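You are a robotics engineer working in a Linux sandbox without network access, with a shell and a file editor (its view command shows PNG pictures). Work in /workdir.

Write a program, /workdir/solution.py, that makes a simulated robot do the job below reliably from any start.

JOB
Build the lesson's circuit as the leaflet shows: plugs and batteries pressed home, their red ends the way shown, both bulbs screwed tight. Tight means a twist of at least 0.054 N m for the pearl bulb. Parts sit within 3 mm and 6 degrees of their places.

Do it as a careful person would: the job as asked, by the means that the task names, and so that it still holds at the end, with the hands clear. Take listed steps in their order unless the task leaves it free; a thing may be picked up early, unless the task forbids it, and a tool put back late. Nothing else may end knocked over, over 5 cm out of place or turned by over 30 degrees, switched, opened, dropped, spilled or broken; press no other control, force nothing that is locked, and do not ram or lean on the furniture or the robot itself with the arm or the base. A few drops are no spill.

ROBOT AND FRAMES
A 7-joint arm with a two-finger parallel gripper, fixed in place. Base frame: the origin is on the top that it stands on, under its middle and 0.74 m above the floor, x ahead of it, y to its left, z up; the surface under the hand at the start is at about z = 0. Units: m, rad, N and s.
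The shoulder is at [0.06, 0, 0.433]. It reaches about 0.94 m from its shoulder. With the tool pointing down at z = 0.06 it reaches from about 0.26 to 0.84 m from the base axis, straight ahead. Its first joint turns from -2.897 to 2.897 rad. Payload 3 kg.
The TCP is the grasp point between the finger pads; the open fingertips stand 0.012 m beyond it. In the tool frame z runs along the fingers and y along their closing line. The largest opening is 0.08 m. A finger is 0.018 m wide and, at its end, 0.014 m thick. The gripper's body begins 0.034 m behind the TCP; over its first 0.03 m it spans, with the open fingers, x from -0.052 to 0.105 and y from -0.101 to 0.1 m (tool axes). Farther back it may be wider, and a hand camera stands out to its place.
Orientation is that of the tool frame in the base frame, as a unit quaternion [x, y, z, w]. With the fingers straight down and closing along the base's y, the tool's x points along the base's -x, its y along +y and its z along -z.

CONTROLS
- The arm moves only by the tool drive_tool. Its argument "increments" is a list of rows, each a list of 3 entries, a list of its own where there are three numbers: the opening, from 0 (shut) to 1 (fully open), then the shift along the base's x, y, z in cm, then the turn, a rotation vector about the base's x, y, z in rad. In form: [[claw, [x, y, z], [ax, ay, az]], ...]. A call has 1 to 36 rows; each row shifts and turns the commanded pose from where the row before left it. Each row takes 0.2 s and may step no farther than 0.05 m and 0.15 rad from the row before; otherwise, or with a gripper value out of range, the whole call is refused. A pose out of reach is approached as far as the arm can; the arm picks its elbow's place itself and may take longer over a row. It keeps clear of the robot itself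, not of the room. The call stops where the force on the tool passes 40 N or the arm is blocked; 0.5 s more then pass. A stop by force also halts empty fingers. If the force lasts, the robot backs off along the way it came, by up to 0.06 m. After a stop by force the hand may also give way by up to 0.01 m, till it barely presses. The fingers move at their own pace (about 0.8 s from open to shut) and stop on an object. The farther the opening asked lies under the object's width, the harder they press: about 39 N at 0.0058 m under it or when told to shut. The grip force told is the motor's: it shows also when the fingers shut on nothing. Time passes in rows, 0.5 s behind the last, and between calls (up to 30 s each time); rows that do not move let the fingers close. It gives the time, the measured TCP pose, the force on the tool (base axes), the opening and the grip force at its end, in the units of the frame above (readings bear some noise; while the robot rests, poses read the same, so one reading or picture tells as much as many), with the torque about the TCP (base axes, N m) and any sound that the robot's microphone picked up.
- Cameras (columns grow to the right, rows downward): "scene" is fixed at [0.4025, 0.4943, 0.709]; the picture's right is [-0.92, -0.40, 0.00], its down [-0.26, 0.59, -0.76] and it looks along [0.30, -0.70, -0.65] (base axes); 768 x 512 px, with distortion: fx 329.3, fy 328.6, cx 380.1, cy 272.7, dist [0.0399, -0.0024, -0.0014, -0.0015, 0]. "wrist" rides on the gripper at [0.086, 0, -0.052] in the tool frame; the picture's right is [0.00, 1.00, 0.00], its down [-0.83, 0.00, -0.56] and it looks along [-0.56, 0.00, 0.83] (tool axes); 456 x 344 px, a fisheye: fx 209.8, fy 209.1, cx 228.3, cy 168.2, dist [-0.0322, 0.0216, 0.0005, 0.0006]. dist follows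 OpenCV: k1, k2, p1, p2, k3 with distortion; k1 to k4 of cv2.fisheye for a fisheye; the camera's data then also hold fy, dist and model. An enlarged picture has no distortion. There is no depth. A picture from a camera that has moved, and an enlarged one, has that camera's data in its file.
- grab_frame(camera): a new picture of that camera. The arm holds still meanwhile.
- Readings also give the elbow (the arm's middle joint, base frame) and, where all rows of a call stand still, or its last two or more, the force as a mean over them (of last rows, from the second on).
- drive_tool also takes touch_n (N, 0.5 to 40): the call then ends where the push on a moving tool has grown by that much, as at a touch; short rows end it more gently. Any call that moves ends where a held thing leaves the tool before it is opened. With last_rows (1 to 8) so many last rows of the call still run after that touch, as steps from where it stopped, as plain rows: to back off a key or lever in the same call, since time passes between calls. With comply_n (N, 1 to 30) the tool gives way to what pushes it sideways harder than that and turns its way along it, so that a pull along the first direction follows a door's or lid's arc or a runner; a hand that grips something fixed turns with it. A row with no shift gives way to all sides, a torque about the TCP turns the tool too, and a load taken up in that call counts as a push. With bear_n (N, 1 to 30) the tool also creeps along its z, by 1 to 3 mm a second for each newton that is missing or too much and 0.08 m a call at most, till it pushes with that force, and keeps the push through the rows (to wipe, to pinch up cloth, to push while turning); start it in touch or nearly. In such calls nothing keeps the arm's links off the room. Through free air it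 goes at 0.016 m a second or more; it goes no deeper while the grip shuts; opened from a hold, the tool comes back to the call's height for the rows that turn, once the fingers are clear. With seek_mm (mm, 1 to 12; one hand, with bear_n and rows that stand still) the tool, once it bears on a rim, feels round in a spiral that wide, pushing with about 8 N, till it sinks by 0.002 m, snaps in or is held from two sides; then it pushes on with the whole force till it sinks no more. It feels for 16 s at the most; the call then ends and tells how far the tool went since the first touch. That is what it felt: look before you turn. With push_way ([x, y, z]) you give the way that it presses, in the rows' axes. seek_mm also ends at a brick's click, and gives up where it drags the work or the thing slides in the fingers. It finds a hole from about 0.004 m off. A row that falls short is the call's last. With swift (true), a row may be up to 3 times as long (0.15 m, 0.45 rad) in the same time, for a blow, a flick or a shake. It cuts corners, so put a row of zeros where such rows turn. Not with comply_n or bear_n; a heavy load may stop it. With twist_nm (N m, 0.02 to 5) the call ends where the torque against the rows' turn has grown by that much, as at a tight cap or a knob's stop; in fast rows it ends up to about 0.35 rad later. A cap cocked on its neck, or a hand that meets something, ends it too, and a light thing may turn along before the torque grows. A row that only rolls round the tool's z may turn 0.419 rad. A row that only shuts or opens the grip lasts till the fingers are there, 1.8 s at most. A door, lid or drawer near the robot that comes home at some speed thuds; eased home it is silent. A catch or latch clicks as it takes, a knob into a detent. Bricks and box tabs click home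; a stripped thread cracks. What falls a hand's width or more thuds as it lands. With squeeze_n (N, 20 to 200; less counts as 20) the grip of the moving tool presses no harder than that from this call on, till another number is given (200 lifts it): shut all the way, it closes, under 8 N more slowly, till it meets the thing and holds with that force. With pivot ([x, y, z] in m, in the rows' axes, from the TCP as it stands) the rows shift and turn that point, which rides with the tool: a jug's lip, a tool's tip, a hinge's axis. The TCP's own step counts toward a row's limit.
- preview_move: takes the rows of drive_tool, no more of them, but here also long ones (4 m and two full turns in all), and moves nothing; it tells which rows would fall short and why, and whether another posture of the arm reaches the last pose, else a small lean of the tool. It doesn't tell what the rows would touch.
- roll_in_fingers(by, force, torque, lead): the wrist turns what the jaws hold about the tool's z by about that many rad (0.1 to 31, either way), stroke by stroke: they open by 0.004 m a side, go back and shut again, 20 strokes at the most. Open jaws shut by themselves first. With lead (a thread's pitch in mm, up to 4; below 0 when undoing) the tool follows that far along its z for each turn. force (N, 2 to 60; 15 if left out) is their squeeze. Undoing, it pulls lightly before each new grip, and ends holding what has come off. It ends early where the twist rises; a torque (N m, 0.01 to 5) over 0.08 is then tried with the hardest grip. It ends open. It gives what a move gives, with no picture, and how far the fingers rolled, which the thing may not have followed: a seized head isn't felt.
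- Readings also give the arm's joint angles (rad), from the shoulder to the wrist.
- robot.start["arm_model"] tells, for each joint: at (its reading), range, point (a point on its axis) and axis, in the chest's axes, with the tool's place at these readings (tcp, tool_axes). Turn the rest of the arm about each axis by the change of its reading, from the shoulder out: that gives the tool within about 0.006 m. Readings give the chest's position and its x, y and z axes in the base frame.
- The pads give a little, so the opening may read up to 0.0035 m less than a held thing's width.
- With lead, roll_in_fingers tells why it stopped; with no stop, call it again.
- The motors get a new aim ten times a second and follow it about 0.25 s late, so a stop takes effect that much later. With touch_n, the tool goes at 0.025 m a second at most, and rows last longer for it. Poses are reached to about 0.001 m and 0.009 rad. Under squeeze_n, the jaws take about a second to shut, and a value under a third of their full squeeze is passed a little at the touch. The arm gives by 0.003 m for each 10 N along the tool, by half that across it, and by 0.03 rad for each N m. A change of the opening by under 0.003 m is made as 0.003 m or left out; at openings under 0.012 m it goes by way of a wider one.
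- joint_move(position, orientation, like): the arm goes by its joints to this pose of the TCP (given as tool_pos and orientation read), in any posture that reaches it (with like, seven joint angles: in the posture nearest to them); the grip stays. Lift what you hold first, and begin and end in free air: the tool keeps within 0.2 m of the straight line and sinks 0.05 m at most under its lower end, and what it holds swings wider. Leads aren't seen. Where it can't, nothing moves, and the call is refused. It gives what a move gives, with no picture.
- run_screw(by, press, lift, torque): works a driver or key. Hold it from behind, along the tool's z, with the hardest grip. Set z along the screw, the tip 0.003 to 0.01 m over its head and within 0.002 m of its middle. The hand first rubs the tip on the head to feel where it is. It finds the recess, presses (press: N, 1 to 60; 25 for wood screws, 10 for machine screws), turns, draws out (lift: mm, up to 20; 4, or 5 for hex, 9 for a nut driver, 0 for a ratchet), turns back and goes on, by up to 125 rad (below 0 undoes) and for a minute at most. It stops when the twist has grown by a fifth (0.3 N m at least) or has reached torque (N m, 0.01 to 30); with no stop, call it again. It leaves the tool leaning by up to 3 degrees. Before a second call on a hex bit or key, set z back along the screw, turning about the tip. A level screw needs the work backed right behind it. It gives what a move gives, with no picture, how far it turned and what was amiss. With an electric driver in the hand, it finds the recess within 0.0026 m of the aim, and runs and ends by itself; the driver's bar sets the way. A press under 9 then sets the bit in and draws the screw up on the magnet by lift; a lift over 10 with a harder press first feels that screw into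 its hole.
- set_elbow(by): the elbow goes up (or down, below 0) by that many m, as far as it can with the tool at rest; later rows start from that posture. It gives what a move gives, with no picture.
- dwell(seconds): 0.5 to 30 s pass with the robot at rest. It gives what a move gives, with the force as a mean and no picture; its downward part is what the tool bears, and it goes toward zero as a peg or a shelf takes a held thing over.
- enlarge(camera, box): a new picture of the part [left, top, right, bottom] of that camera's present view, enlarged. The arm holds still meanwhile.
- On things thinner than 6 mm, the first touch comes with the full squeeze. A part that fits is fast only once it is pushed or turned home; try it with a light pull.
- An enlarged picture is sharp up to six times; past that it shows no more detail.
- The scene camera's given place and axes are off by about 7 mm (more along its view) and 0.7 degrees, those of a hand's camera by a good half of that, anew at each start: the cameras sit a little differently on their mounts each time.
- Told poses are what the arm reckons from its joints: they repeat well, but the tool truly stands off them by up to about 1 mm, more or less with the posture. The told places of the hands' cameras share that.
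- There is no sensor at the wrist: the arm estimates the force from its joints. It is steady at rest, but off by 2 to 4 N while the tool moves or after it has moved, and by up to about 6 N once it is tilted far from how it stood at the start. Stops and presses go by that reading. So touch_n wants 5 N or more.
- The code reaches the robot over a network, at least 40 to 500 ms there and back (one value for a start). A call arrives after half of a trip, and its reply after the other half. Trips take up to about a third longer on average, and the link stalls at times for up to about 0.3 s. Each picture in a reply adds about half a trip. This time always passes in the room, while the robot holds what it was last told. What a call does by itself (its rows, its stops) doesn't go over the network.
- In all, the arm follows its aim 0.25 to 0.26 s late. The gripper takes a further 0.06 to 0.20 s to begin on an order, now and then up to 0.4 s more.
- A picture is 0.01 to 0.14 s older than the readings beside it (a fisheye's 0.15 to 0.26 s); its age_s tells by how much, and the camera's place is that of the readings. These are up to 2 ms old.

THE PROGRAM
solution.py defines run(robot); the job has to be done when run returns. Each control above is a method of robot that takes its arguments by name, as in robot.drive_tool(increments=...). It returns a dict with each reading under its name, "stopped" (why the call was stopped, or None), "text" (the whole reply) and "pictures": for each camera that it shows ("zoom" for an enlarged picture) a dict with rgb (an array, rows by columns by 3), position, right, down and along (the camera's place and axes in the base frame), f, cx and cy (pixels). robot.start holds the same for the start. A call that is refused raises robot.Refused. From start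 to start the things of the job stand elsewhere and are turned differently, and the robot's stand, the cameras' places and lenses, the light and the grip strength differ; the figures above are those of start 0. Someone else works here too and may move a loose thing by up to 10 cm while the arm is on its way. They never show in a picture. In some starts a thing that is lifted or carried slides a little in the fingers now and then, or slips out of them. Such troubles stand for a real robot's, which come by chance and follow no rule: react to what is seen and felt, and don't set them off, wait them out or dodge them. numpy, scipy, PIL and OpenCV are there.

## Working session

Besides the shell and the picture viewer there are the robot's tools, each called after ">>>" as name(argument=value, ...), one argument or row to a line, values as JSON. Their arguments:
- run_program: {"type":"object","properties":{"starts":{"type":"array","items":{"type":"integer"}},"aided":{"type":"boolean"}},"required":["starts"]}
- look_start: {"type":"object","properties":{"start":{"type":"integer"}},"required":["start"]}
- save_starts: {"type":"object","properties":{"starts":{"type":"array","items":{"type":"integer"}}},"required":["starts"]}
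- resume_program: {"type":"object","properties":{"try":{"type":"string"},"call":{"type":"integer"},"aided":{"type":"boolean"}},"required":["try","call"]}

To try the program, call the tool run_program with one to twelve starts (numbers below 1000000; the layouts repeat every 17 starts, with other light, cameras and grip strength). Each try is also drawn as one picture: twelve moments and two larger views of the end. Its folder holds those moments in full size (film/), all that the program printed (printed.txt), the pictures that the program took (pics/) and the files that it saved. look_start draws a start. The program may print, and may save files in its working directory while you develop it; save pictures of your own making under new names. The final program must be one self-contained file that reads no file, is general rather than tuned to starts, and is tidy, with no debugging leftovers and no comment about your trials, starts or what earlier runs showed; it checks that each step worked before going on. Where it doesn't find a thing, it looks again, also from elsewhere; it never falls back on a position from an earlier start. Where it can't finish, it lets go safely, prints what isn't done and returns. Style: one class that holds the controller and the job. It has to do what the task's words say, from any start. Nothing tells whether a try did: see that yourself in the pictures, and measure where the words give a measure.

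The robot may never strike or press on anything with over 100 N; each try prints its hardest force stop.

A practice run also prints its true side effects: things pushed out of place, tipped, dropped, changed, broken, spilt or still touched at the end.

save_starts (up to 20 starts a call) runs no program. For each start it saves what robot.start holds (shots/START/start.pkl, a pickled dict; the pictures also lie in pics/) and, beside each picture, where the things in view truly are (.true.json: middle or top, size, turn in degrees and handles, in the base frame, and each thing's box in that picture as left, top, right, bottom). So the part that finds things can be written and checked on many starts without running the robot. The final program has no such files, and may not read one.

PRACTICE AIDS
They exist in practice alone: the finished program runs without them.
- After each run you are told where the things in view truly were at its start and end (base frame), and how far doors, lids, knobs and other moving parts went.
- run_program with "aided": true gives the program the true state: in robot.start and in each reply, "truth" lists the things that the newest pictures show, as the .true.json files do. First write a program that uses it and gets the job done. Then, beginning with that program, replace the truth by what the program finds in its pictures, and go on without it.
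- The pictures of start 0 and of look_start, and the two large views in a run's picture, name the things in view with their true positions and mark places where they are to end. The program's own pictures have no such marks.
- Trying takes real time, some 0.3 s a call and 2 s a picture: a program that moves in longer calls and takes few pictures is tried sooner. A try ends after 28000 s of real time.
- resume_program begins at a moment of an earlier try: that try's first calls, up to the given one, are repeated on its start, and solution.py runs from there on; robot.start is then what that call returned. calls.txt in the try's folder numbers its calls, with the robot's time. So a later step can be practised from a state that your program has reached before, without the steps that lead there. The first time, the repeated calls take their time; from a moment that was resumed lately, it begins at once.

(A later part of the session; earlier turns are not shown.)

```bash
cd /workdir && cat mk.sh && wc -l src/*.py stage/trace.py && cat src/a_geometry.py src/b_models.py
```

```text
#!/bin/bash
cd /workdir
python - "$1" <<'P'
import os,sys
parts=[open('src/'+f).read().rstrip('\n')+'\n' for f in sorted(os.listdir('src')) if f.endswith('.py')]
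s=parts[0]+''.join(('\n' if p.startswith(' ') else '\n\n')+p for p in parts[1:])
if sys.argv[1]!='final': s+=open('stage/trace.py').read()
open('solution.py','w').write(s);compile(s,'solution.py','exec');print(s.count('\n'),'lines')
P
  234 src/a_geometry.py
  216 src/b_models.py
  368 src/c_vision.py
  201 src/d_motion.py
  205 src/e_looking.py
  172 src/f_planning.py
  135 src/g_handling.py
   72 src/h_job.py
  111 stage/trace.py
 1714 total
"""Builds the lesson circuit: eleven plugs, two bulbs and two batteries, in the leaflet's order."""
import heapq
import itertools
from types import SimpleNamespace

import cv2
import numpy as np
from scipy import ndimage
from scipy.optimize import least_squares
from scipy.spatial.transform import Rotation

# ---------------------------------------------------------------- poses and boxes

X, Y, Z = np.eye(3)
MM = 0.001
DEG = np.pi / 180


def turn(axis, angle=1.0):
    return Rotation.from_rotvec(np.asarray(axis, float) * angle).as_matrix()


def pose(place=(0, 0, 0), axes=None):
    T = np.eye(4)
    T[:3, 3] = place
    if axes is not None:
        T[:3, :3] = axes
    return T


def spun(axis, angle):
    return pose(axes=turn(axis, angle))


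def flat(x, y, z, yaw=0.0):
    return pose((x, y, z), turn(Z, yaw))


def inverse(T):
    return pose(-T[:3, :3].T @ T[:3, 3], T[:3, :3].T)


def apply(T, points):
    return np.asarray(points, float) @ T[:3, :3].T + T[:3, 3]


def moved(T, shift):
    return pose(T[:3, 3] + shift, T[:3, :3])


def nudged(T, step):
    """T shifted by step[:3] and turned about its own origin by step[3:], both in base axes."""
    return pose(T[:3, 3] + step[:3], turn(step[3:]) @ T[:3, :3])


def difference(T, start):
    """The step for which nudged(start, step) is T."""
    return np.r_[T[:3, 3] - start[:3, 3], Rotation.from_matrix(T[:3, :3] @ start[:3, :3].T).as_rotvec()]


def unit(v):
    return v / np.maximum(np.linalg.norm(v, axis=-1, keepdims=True), 1e-12)


def span(x, y, z):
    """A box, as (pose, half sizes), from its extents in mm."""
    limits = np.sort(np.array([x, y, z], float)) * MM
    return pose(limits.mean(1)), (limits[:, 1] - limits[:, 0]) / 2


def placed(T, boxes):
    return [(T @ frame, half) for frame, half in boxes]


def stacked(boxes):
    return np.array([b[0] for b in boxes]), np.array([b[1] for b in boxes])


def point_gaps(points, frames, halves):
    """Signed distance of every point to every box."""
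    local = np.einsum('...bi,bij->...bj', points[..., None, :] - frames[:, :3, 3], frames[:, :3, :3])
    out = np.abs(local) - halves
    return np.linalg.norm(np.maximum(out, 0), axis=-1) + np.minimum(out.max(-1), 0)


def pair_gaps(A, a, B, b):
    """Gap between paired boxes along their best separating axis."""
    R = A[:, :3, :3].transpose(0, 2, 1) @ B[:, :3, :3]
    t = np.einsum('nji,nj->ni', A[:, :3, :3], B[:, :3, 3] - A[:, :3, 3])
    M = np.abs(R)
    own = np.abs(t) - a - np.einsum('nij,nj->ni', M, b)
    other = np.abs(np.einsum('nij,ni->nj', R, t)) - b - np.einsum('nij,ni->nj', M, a)
    i, j = [1, 2, 0], [2, 0, 1]
    cross = (np.abs(t[:, j, None] * R[:, i] - t[:, i, None] * R[:, j])
             - a[:, i, None] * M[:, j] - a[:, j, None] * M[:, i]
             - b[:, None, i] * M[:, :, j] - b[:, None, j] * M[:, :, i])
    length = np.sqrt(np.maximum(1 - R ** 2, 1e-12))
    cross = np.where(length > 0.05, cross / length, -1.0)
    return np.maximum(np.maximum(own.max(1), other.max(1)), cross.max((1, 2)))


def box_gaps(poses, boxes, room, cap=0.03):
    """Gap, up to cap, between the room and each of the boxes when they ride on each of the poses."""
    frames, halves = stacked(boxes)
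    frames = np.asarray(poses)[:, None] @ frames
    near = point_gaps(frames[..., :3, 3], *room) - np.linalg.norm(halves, axis=1)[:, None] < cap
    n, k, b = np.nonzero(near)
    gaps = np.full(frames.shape[:2], cap)
    if len(n):
        np.minimum.at(gaps, (n, k), pair_gaps(frames[n, k], halves[k], room[0][b], room[1][b]))
    return gaps


def hidden(points, eye, frames, halves):
    """Which of the points a box hides from the eye."""
    start = np.einsum('bi,bij->bj', eye - frames[:, :3, 3], frames[:, :3, :3])
    way = np.einsum('ni,bij->nbj', points - eye, frames[:, :3, :3])
    way = np.where(np.abs(way) < 1e-9, 1e-9, way)
    first, second = (-halves - start) / way, (halves - start) / way
    enter, leave = np.minimum(first, second).max(2), np.maximum(first, second).min(2)
    return ((enter < leave) & (enter > 0) & (enter < 0.995)).any(1)


# ---------------------------------------------------------------- the arm and its hand

SHOULDER = np.array([0.06, 0.0, 0.433])
UPPER_ARM, FOREARM, ELBOW_OFFSET = 0.316, 0.384, 0.0825
LINKS = [(0, 0, 0), (0, 0, -90), (0, UPPER_ARM, 90), (ELBOW_OFFSET, 0, 90),
         (-ELBOW_OFFSET, FOREARM, -90), (0, 0, 90), (0.088, 0, 90)]
JOINT_SIGN = np.array([1, 1, 1, -1, 1, -1, 1.0])
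JOINT_ZERO = np.array([0, 0, 0, 0, 0, np.pi, np.pi / 4])
JOINT_RANGE = np.array([[-2.8, 2.8], [-1.68, 1.68], [-2.8, 2.8], [0.58, 3.0], [-2.8, 2.8], [-0.53, 2.3], [-3.6, 2.03]])
FLANGE_TO_TOOL = flat(0, 0, 0.207, 135 * DEG)

# Balls that cover the links: link, then middle and radius in mm.
BALLS = np.array([
    (0, 0, 0, -310, 76), (0, 0, 0, -270, 70), (0, 0, 0, -230, 64), (0, 0, 0, -190, 60), (0, 0, 0, -140, 60),
    (0, 0, -30, -80, 60), (0, 0, -72, 0, 60), (1, 0, 0, 72, 60), (1, 0, 0, 0, 60), (1, 0, -80, 30, 60),
    (1, 0, -150, 0, 60), (2, 0, 0, -90, 60), (2, 40, 30, -40, 60), (2, 82, 55, 0, 60), (3, 0, 0, 55, 60),
    (3, -40, 40, 30, 60), (3, -82, 100, 0, 60), (4, 0, 0, -220, 60), (4, 0, 60, -160, 45), (4, 0, 85, -100, 35),
    (4, 0, 85, -50, 40), (4, 0, 75, 0, 55), (4, 0, 30, 0, 52), (5, 0, 0, 5, 52), (5, 45, 15, 0, 52),
    (5, 88, 35, 0, 48), (5, 88, -10, 0, 46), (6, 0, 0, 70, 47), (6, 42, 42, 80, 38)])
TRUNK, WRIST, SWINGING = slice(0, 12), slice(18, None), slice(10, None)

HAND_BODY = [span((-21, 21), (-101, 101), (-45, -34)), span((-26, 26), (-104, 104), (-60, -45)),
             span((-32, 32), (-104, 104), (-128, -60)), span((-53, -30), (-22, 22), (-86, -44)),
             (pose((0.0935, 0, -0.0675), turn(Y, -34 * DEG)), np.array([15, 18, 13]) * MM),
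             (pose((0.055, 0, -0.087), turn(Y, -20 * DEG)), np.array([32, 10, 7]) * MM)]
STAND = [span((-200, 143), (-139, 221), (68, 101)), span((-100, 60), (-96, 96), (100, 240)),
         span((-210, -120), (130, 220), (100, 1000))]
FULL_OPENING = 0.08
PAD_MIDDLE = 3.4 * MM


def fingers(opening):
    """Boxes of both fingers; the first two are the tips."""
    g = opening / 2 / MM
    return [span((-w, w), (side * (g + inner), side * (g + outer)), z)
            for w, inner, outer, z in ((9, 0, 14.5, (-7, 12)), (10, 4, 21, (-16, -7)), (11, 10, 27, (-34, -16)))
            for side in (1, -1)]


def link(index, angle):
    a, d, twist = LINKS[index]
    c, s, ct, st = np.cos(angle), np.sin(angle), np.cos(twist * DEG), np.sin(twist * DEG)
    T = np.zeros(np.shape(angle) + (4, 4))
    T[..., 0, 0], T[..., 0, 1], T[..., 0, 3], T[..., 3, 3] = c, -s, a, 1
    T[..., 1, 0], T[..., 1, 1], T[..., 1, 2], T[..., 1, 3] = s * ct, c * ct, -st, -st * d
    T[..., 2, 0], T[..., 2, 1], T[..., 2, 2], T[..., 2, 3] = s * st, c * st, ct, ct * d
    return T


def link_frames(joints):
    """Frames of the seven links and, last, of the tool."""
    angles = np.asarray(joints) * JOINT_SIGN + JOINT_ZERO
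    frames = [pose(SHOULDER)]
    for i in range(7):
        frames.append(frames[-1] @ link(i, angles[..., i]))
    return np.stack(frames[1:] + [frames[-1] @ FLANGE_TO_TOOL], -3)


def postures(tool, last=None):
    """All joint angles that give the tool's pose, for a sweep of the last joint."""
    last = (np.linspace(*JOINT_RANGE[6], 110) if last is None else last) + JOINT_ZERO[6]
    sixth = tool @ inverse(FLANGE_TO_TOOL) @ np.linalg.inv(link(6, last))
    back = np.einsum('nji,nj->ni', sixth[:, :3, :3], SHOULDER - sixth[:, :3, 3])
    upper, fore = np.hypot(UPPER_ARM, ELBOW_OFFSET), np.hypot(FOREARM, ELBOW_OFFSET)
    with np.errstate(invalid='ignore', divide='ignore'):
        elbow = (np.arccos((upper ** 2 + fore ** 2 - (back ** 2).sum(1)) / (2 * upper * fore))
                 + np.arctan2(UPPER_ARM, ELBOW_OFFSET) + np.arctan2(FOREARM, ELBOW_OFFSET) - 2 * np.pi)
        across = ELBOW_OFFSET * (1 - np.cos(elbow)) - UPPER_ARM * np.sin(elbow)
        along = ELBOW_OFFSET * np.sin(elbow) - UPPER_ARM * np.cos(elbow) - FOREARM
        roll = np.arcsin(back[:, 2] / across)
    good = np.tile(np.nonzero(np.isfinite(roll))[0], 2)
    roll = np.where(np.arange(len(good)) < len(good) // 2, roll[good], np.pi - roll[good])
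    pitch = np.arctan2(along[good], across[good] * np.cos(roll)) - np.arctan2(back[good, 1], back[good, 0])
    lower = link(3, elbow[good]) @ link(4, roll) @ link(5, pitch)
    R = sixth[good, :3, :3] @ lower[:, :3, :3].transpose(0, 2, 1)
    angles = np.vstack([np.column_stack([np.arctan2(s * R[:, 1, 2], s * R[:, 0, 2]),
                                         s * np.arccos(np.clip(R[:, 2, 2], -1, 1)),
                                         np.arctan2(s * R[:, 2, 1], -s * R[:, 2, 0]),
                                         elbow[good], roll, pitch, last[good]]) for s in (1, -1)])
    middle = JOINT_RANGE.mean(1)
    joints = ((angles - JOINT_ZERO) * JOINT_SIGN - middle + np.pi) % (2 * np.pi) - np.pi + middle
    return joints[((joints >= JOINT_RANGE[:, 0]) & (joints <= JOINT_RANGE[:, 1])).all(1)]


def nearest_posture(tool, joints):
    """The posture for the tool's pose that is closest to the given one, or None."""
    sweep = np.r_[np.linspace(-0.1, 0.1, 81), np.linspace(-1, 1, 100)]
    found = postures(tool, joints[6] + sweep)
    return found[np.argmin(((found - joints) ** 2).sum(1))] if len(found) else None


def strain(joints):
    """Grows near the joints' limits and with an awkward elbow or wrist."""
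    room = np.minimum(joints - JOINT_RANGE[:, 0], JOINT_RANGE[:, 1] - joints)
    return 1.5 * np.exp(-room / 0.1).sum(-1) + 0.3 * joints[..., 2] ** 2 + 0.1 * joints[..., 4] ** 2


def arm_gaps(joints, room):
    """Least gap of the links to the room, and of wrist and hand to the arm's own trunk."""
    frames = link_frames(joints)
    own = frames[:, BALLS[:, 0]]
    middles = np.einsum('nkij,kj->nki', own[..., :3, :3], BALLS[:, 1:4] * MM) + own[..., :3, 3]
    radii = BALLS[:, 4] * MM
    to_room = (point_gaps(middles[:, SWINGING], *room).min(2) - radii[SWINGING]).min(1)
    apart = np.linalg.norm(middles[:, WRIST, None] - middles[:, None, TRUNK], axis=-1)
    to_wrist = (apart - radii[WRIST, None] - radii[TRUNK]).min((1, 2))
    trunk = np.einsum('nki,nij->nkj', middles[:, TRUNK] - frames[:, 7, None, :3, 3], frames[:, 7, :3, :3])
    to_hand = (point_gaps(trunk, *stacked(HAND_BODY)).min(2) - radii[TRUNK]).min(1)
    return np.minimum(to_room, np.minimum(to_wrist, to_hand))


# ---------------------------------------------------------------- what the things look like (sizes in mm)

# A paint: its place in the chroma plane, how far it may fade or deepen, and its range of log brightness.
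PAINTS = {name: np.array(values, np.float32) for name, values in dict(
    blue=(-0.33, -0.072, 0.45, 1.2, -0.5, 1.0), navy=(-0.18, -0.025, 0.5, 1.15, -1.0, 0.05),
    green=(-0.06, 0.24, 0.35, 1.3, -0.8, 1.0), yellow=(0.34, 0.1, 0.55, 1.25, -0.6, 1.0),
    orange=(0.44, -0.04, 0.58, 1.25, -0.5, 1.0), red=(0.38, -0.2, 0.35, 1.8, -0.8, 1.0),
    wood=(0.15, 0.005, 0.65, 1.6, -0.6, 1.0), brass=(0.2, 0.07, 0.4, 1.6, -0.3, 1.0),
    black=(-0.03, -0.01, -1.5, 1.2, -2.2, -0.15), grey=(-0.04, -0.005, -0.5, 1.2, -0.35, 0.55),
    white=(-0.02, 0.0, -1.5, 1.2, 0.3, 1.3), steel=(-0.03, 0.0, -2.0, 2.0, -0.4, 1.3),
    hole=(0.1, 0.0, 0.0, 2.0, -2.2, -0.3)).items()}


def block(paint, half, bevel, middle=(0, 0, 0)):
    """A convex solid: a box with rounded edges."""
    corner = unit(np.array([c for c in itertools.product(range(4), repeat=3) if sum(c) == 3], float))
    signs = np.array(list(itertools.product((-1, 1), repeat=3)))
    points = (signs[:, None] * (np.subtract(half, bevel) + bevel * corner)).reshape(-1, 3) + middle
    core = (pose(np.multiply(middle, MM)), (np.array(half) - 0.4 * bevel - 0.1) * MM)
    return SimpleNamespace(points=points * MM, paint=PAINTS[paint], core=core)


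def lathe(paint, profile, frame=np.eye(4)):
    """A convex solid turned about z from (radius, height) pairs."""
    angles = np.linspace(0, 2 * np.pi, 20, endpoint=False)
    points = np.array([(r * np.cos(a), r * np.sin(a), z) for r, z in profile for a in angles]) * MM
    radius = max(r for r, _ in profile)
    heights = [z for r, z in profile if r > 0.7 * radius]
    side = (-0.62 * radius, 0.62 * radius)
    core = placed(frame, [span(side, side, (min(heights) + 0.2, max(heights) - 0.2))])[0]
    return SimpleNamespace(points=apply(frame, points), paint=PAINTS[paint], core=core)


def bounds(solid):
    return span(*np.c_[solid.points.min(0), solid.points.max(0)] / MM)


def along(ring, spacing):
    """Evenly spaced points on a closed polygon, and the polygon's direction at each."""
    sides = np.roll(ring, -1, 0) - ring
    ends = np.cumsum(np.linalg.norm(sides[:, :2], axis=1))
    count = max(4, int(ends[-1] / spacing))
    places = (np.arange(count) + 0.5) * ends[-1] / count
    k = np.searchsorted(ends, places)
    share = (ends[k] - places) / np.linalg.norm(sides[k, :2], axis=1)
    return ring[k] + (1 - share[:, None]) * sides[k], sides[k]


def mark(paint, corners, height, spacing=2.0, frame=np.eye(4)):
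    """The border of a flat printed shape, as rows of point, direction, facing and paint."""
    points, ways = along(np.c_[corners, np.full(len(corners), height)], spacing)
    rest = np.tile(np.r_[frame[:3, 2], paint], (len(points), 1))
    return np.c_[apply(frame, points * MM), unit(ways) @ frame[:3, :3].T, rest]


def oblong(x, y):
    (left, right), (low, high) = sorted(x), sorted(y)
    return np.array([(left, low), (right, low), (right, high), (left, high)], float)


def disc(x, y, radius):
    angles = np.linspace(0, 2 * np.pi, 48, endpoint=False)
    return np.c_[x + radius * np.cos(angles), y + radius * np.sin(angles)]


def shape(solids, marks=(), spacing=2 * MM):
    return SimpleNamespace(solids=solids, marks=np.vstack([np.zeros((0, 15)), *marks]), spacing=spacing,
                           cores=[solid.core for solid in solids])


PANEL_TOP, RACK_TOP = 26 * MM, 22 * MM
PIN_OFFSET = 19
ROWS, COLUMNS = (86.75, 28.9, -28.9, -86.75), (-87.75, 0, 87.75)
SOCKETS = [(-107.75, ROWS[0]), (107.75, ROWS[0])] + [(x, y) for y in ROWS[1:] for x in COLUMNS]
HOLDERS = [(-34, ROWS[0]), (34, ROWS[0])]
RINGS = np.array([(x + side * PIN_OFFSET, y) for x, y in SOCKETS for side in (-1, 1)])


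def panel_model():
    marks = [mark(PAINTS['brass'], disc(x, y, 5), 26.5) for x, y in RINGS]
    traces = [((a, b), (y - 1, y + 1)) for y in ROWS[1:] for a, b in ((-63, -24), (24, 63), (-146, -112), (112, 146))]
    traces += [((x - 1, x + 1), (-88, 88)) for x in (-147, 147)]
    marks += [mark(PAINTS['black'], oblong(x, y), 26.2, 6) for x, y in traces]
    holders = [block(paint, half, 0.5, (x + shift, y, 26 + half[2])) for x, y in HOLDERS for paint, shift, half in (
        ('red', -28.25, (2, 8, 8)), ('black', -19, (3, 10, 7)), ('black', 19, (3, 10, 7)), ('black', 28.25, (2, 8, 8)))]
    slab = block('white', (160, 120, 13), 0.5, (0, 0, 13))
    return SimpleNamespace(shape=shape([slab, *holders], marks, 6 * MM), top=PANEL_TOP, sockets=[], bulb_holes=[],
                           boxes=[bounds(solid) for solid in (slab, *holders)])


def rack_model(sockets, bulb_holes=(), cradles=()):
    marks = [mark(PAINTS['hole'], disc(x + side * PIN_OFFSET, y, 2.8), 22, 1.2) for x, y in sockets for side in (-1, 1)]
    marks += [mark(PAINTS['hole'], disc(x, y, 5), 22, 1.5) for x, y in bulb_holes]
    posts = [span((x + side * 16, x + side * 23), (y - 13, y + 13), (22, 28)) for x, y in cradles for side in (-1, 1)]
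    slab = block('wood', (100, 130, 11), 0.5, (0, 0, 11))
    return SimpleNamespace(shape=shape([slab], marks, 6 * MM), top=RACK_TOP, sockets=sockets, bulb_holes=bulb_holes,
                           boxes=[bounds(slab), *posts])


PANEL = panel_model()
RACKS = [rack_model([(x, y) for x in (-46, 46) for y in (-95, -31.7, 31.7, 95)]),
         rack_model([(-46, -95), (-46, -31.7), (-46, 31.7)], [(46, -95), (46, -31.7)], [(46, 31.7), (0, 95)])]

# The leaflet, from the middle of its foot; the walls and the lab stand, from the panel.
LEAFLET_WIDTH, LEAFLET_LEAN = 424, spun(X, -30 * DEG)
LEAFLET_BOXES = placed(LEAFLET_LEAN, [span((-217, 217), (-1, 40), (0, 310))])
SURROUNDINGS = [span((-2000, 2000), (340, 1000), (0, 2000)), span((760, 1000), (-2000, 2000), (0, 2000)),
                span((570, 760), (190, 340), (0, 600))]


def grips(width, closing, approach, angles, seats, cost=0.0, middle=(0, 0, 0)):
    """Tool poses in a thing's frame. A seat is where the gripped middle sits between the pads, x and z, and a cost."""
    tools, costs = [], []
    for angle, side, (x, z, extra) in itertools.product(angles, (1, -1), seats):
        ahead = turn(closing, angle * DEG) @ approach
        axes = np.column_stack([np.cross(side * closing, ahead), side * closing, ahead])
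        tools.append(pose(np.multiply(middle, MM), axes) @ pose((-x * MM, 0, -z * MM)))
        costs.append(cost + extra)
    return SimpleNamespace(width=width * MM, tools=np.array(tools), costs=np.array(costs))


PLUG_SEATS = [(0, 6, 0.0), (0, 9.5, 0.15), (0, 13, 0.8)]
BY_ENDS = grips(54, X, -Z, range(-180, 180, 5), PLUG_SEATS)
OFF_CENTRE = grips(54, X, -Z, (-100, -90, -80, 80, 90, 100), [(x, 6, abs(x) / 4) for x in (-7, -4, 4, 7)])
BY_SIDES = grips(22, Y, -Z, range(-50, 51, 10), PLUG_SEATS[:2], 0.3)
BY_FACES = [grips(20, Z, side * Y, range(-40, 41, 20), PLUG_SEATS[:2], 0.3) for side in (1, -1)]
BY_CORNERS = [grips(20, Z, side * Y, (-25, -12, 0, 12, 25), [(0, 9, 0.0)], 2.0, (x, -7.5 * side, 0))
              for side in (1, -1) for x in (-20.5, 20.5)]
ON_TOP = grips(17, X, -Z, range(-20, 21, 5), [(0, 22, 0.0)])
SCREWING = grips(16.8, X, -Z, [0], [(0, 3.8, 0.0)])


def plug(name, paint, ink, lines, knob=(), red_end=False):
    """A plug in its own frame: x along it, away from a red end, and z from the pins to its top."""
    body = block(paint, (27, 11, 10), 1.5)
    pins = [lathe('steel', [(0.8, -25), (2, -23), (2, -10)], pose((x * MM, 0, 0))) for x in (-PIN_OFFSET, PIN_OFFSET)]
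    blurred_ink = np.r_[PAINTS[paint][:2], -0.5, 1.2, ink]
    marks = [mark(blurred_ink, oblong(x, y), 10) for x, y in lines]
    rough = [body]
    if red_end:
        marks.append(mark(PAINTS['red'], oblong((-25, -14), (-9, 9)), 10))
        marks += [mark(PAINTS['red'], oblong((-26.5, -16.5), (-7.5, 7.5)), 11, frame=spun(X, a * DEG)) for a in (-90, 90)]
        rough.append(block('red', (5.5, 11, 10), 1.5, (-21.5, 0, 0)))
    ends = [np.eye(4), spun(Z, np.pi)]
    return SimpleNamespace(
        name=name, paint=PAINTS[paint], shape=shape([body, *pins, *knob], marks), rough=shape(rough, spacing=3 * MM),
        boxes=[bounds(solid) for solid in (body, *knob, *pins)],
        attitudes=[turn(Z, yaw * DEG) @ turn(Y, pitch * DEG) @ turn(X, roll * DEG)
                   for yaw in range(0, 360 if red_end else 180, 10) for pitch in (0, -25, 25) for roll in (0, 45)],
        rests=[(Y, 0, 11), (-Y, 0, 11), (Z, 0, 10), (-Z, 0, 10)],
        twins=[end @ spun(X, k * np.pi / 2) for end in ends[:1 + red_end] for k in range(4)],
        alike=ends[:2 - red_end], grips=[BY_ENDS, OFF_CENTRE, BY_SIDES] + BY_CORNERS + ([] if knob else BY_FACES), squeeze=200,
        home=36 * MM, entry=7 * MM, rim=15 * MM)


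DARK, LIGHT = (-2.2, 0.3), (0.1, 1.3)
LEADS = [((-23, -10), (-0.7, 0.7)), ((10, 23), (-0.7, 0.7))]
LINE = [((-23, 23), (-0.7, 0.7))]
FRAME = [((-10, 10), (3.8, 5)), ((-10, 10), (-5, -3.8)), ((-10, -8.8), (-5, 5)), ((8.8, 10), (-5, 5))]
BULB_SOCKET = [lathe('steel', [(8.2, 10), (8.2, 20)])]
BUTTON = [lathe('steel', [(8, 10), (8, 13.5)]), lathe('black', [(6.3, 13.5), (6.3, 18), (5.3, 19)])]
DOME = [lathe('green', [(5, 10), (5, 15), (4.4, 17.6), (2.6, 19.4), (0, 20)])]
LINK = plug('link', 'black', LIGHT, LINE)
FUSE = plug('fuse', 'orange', DARK, LINE + FRAME)
RESISTOR = plug('resistor', 'blue', LIGHT, LEADS + FRAME)
SWITCH = plug('push switch', 'red', LIGHT, LEADS, BUTTON)
DIODE = plug('diode', 'green', LIGHT, LEADS[1:], DOME, red_end=True)
BUZZER = plug('buzzer', 'grey', DARK, LEADS[1:], [lathe('black', [(9, 10), (9, 16), (8.3, 17)])], red_end=True)
WHITE_LAMP = plug('white lamp', 'white', DARK, LEADS, BULB_SOCKET)
YELLOW_LAMP = plug('yellow lamp', 'yellow', DARK, LEADS, BULB_SOCKET)


def battery():
    """A battery along x, its red end toward -x."""
    frame = spun(Y, np.pi / 2)
    cell = shape([lathe('red', [(7, -24), (7, -11)], frame), lathe('navy', [(7, -11), (7, 25)], frame)])
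    return SimpleNamespace(
        name='battery', paint=PAINTS['navy'], shape=cell, rough=cell, boxes=[span((-25, 25), (-6.5, 6.5), (-6.5, 6.5))],
        attitudes=[turn(Z, yaw * DEG) for yaw in range(0, 360, 10)], rests=[(X, 90, 7.2)], twins=[np.eye(4)],
        alike=[spun(X, angle * DEG) for angle in range(0, 360, 4)], squeeze=200,
        grips=[grips(14, Y, -Z, [0], [(0, 6, 0.0), (0, 8.5, 0.5)]),
               grips(14, Y, -Z, [-30, -20, -10, 10, 20, 30], [(0, 8.5, 0.0)], 2.0)],
        home=37 * MM, entry=None, rim=12 * MM)


def bulb():
    """A bulb about the middle of its glass, its thread toward -z."""
    glass = lathe('white', [(8.4 * np.sin(a), 8.6 * np.cos(a)) for a in np.arange(0, 120, 18) * DEG] + [(5.3, -10.5)])
    whole = shape([glass, lathe('steel', [(4.7, -10.5), (4.7, -17.8), (2.5, -19.3)])], spacing=MM)
    families = [grips(16.8, X, -Z, range(0, 125, 5), [(0, 3.8, 0.0), (0, 8.5, 0.3), (5, 8.3, 0.6), (-5, 8.3, 0.6)])]
    down, points = turn(X, 79 * DEG) @ -Z, np.vstack([solid.points for solid in whole.solids]) / MM
    seats = [(x, 7.5, x * x / 8) for x in range(-6, 7, 2)]
    for slant in range(-60, 61, 10):
        closing = turn(down, slant * DEG) @ np.cross(down, X)
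        ends = points[[np.argmin(points @ closing), np.argmax(points @ closing)]]
        families.append(grips(round(np.ptp(ends @ closing)), closing, down, (-12, 0, 12), seats,
                              2.0 + (slant / 35) ** 2, ends.mean(0)))
    return SimpleNamespace(
        name='bulb', paint=PAINTS['white'], shape=whole, rough=whole,
        boxes=[span((-7.5, 7.5), (-7.5, 7.5), (-8, 8)), span((-4.5, 4.5), (-4.5, 4.5), (-19, -8))],
        attitudes=[np.eye(3)] + [turn(Z, yaw * DEG) @ turn(Y, 79 * DEG) for yaw in range(0, 360, 20)],
        rests=[(Z, 79, 8.3), (Z, 0, 10.3)], twins=[np.eye(4)],
        alike=[spun(Z, angle * DEG) for angle in range(0, 360, 10)], squeeze=25,
        grips=families, home=66.4 * MM, entry=4.3 * MM, rim=9 * MM)


BATTERY, BULB = battery(), bulb()
KINDS = [SWITCH, FUSE, LINK, WHITE_LAMP, YELLOW_LAMP, RESISTOR, DIODE, BUZZER, BULB, BATTERY]

# The leaflet's steps, each from left to right. Every red end points left.
LESSON = [[(SWITCH, SOCKETS[0]), (FUSE, SOCKETS[1])],
          [(LINK, SOCKETS[2]), (WHITE_LAMP, SOCKETS[3]), (YELLOW_LAMP, SOCKETS[4])],
          [(RESISTOR, SOCKETS[5]), (DIODE, SOCKETS[6]), (LINK, SOCKETS[7])],
          [(RESISTOR, SOCKETS[8]), (BUZZER, SOCKETS[9]), (LINK, SOCKETS[10])],
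          [(BULB, SOCKETS[3]), (BULB, SOCKETS[4])],
          [(BATTERY, HOLDERS[0]), (BATTERY, HOLDERS[1])]]
```

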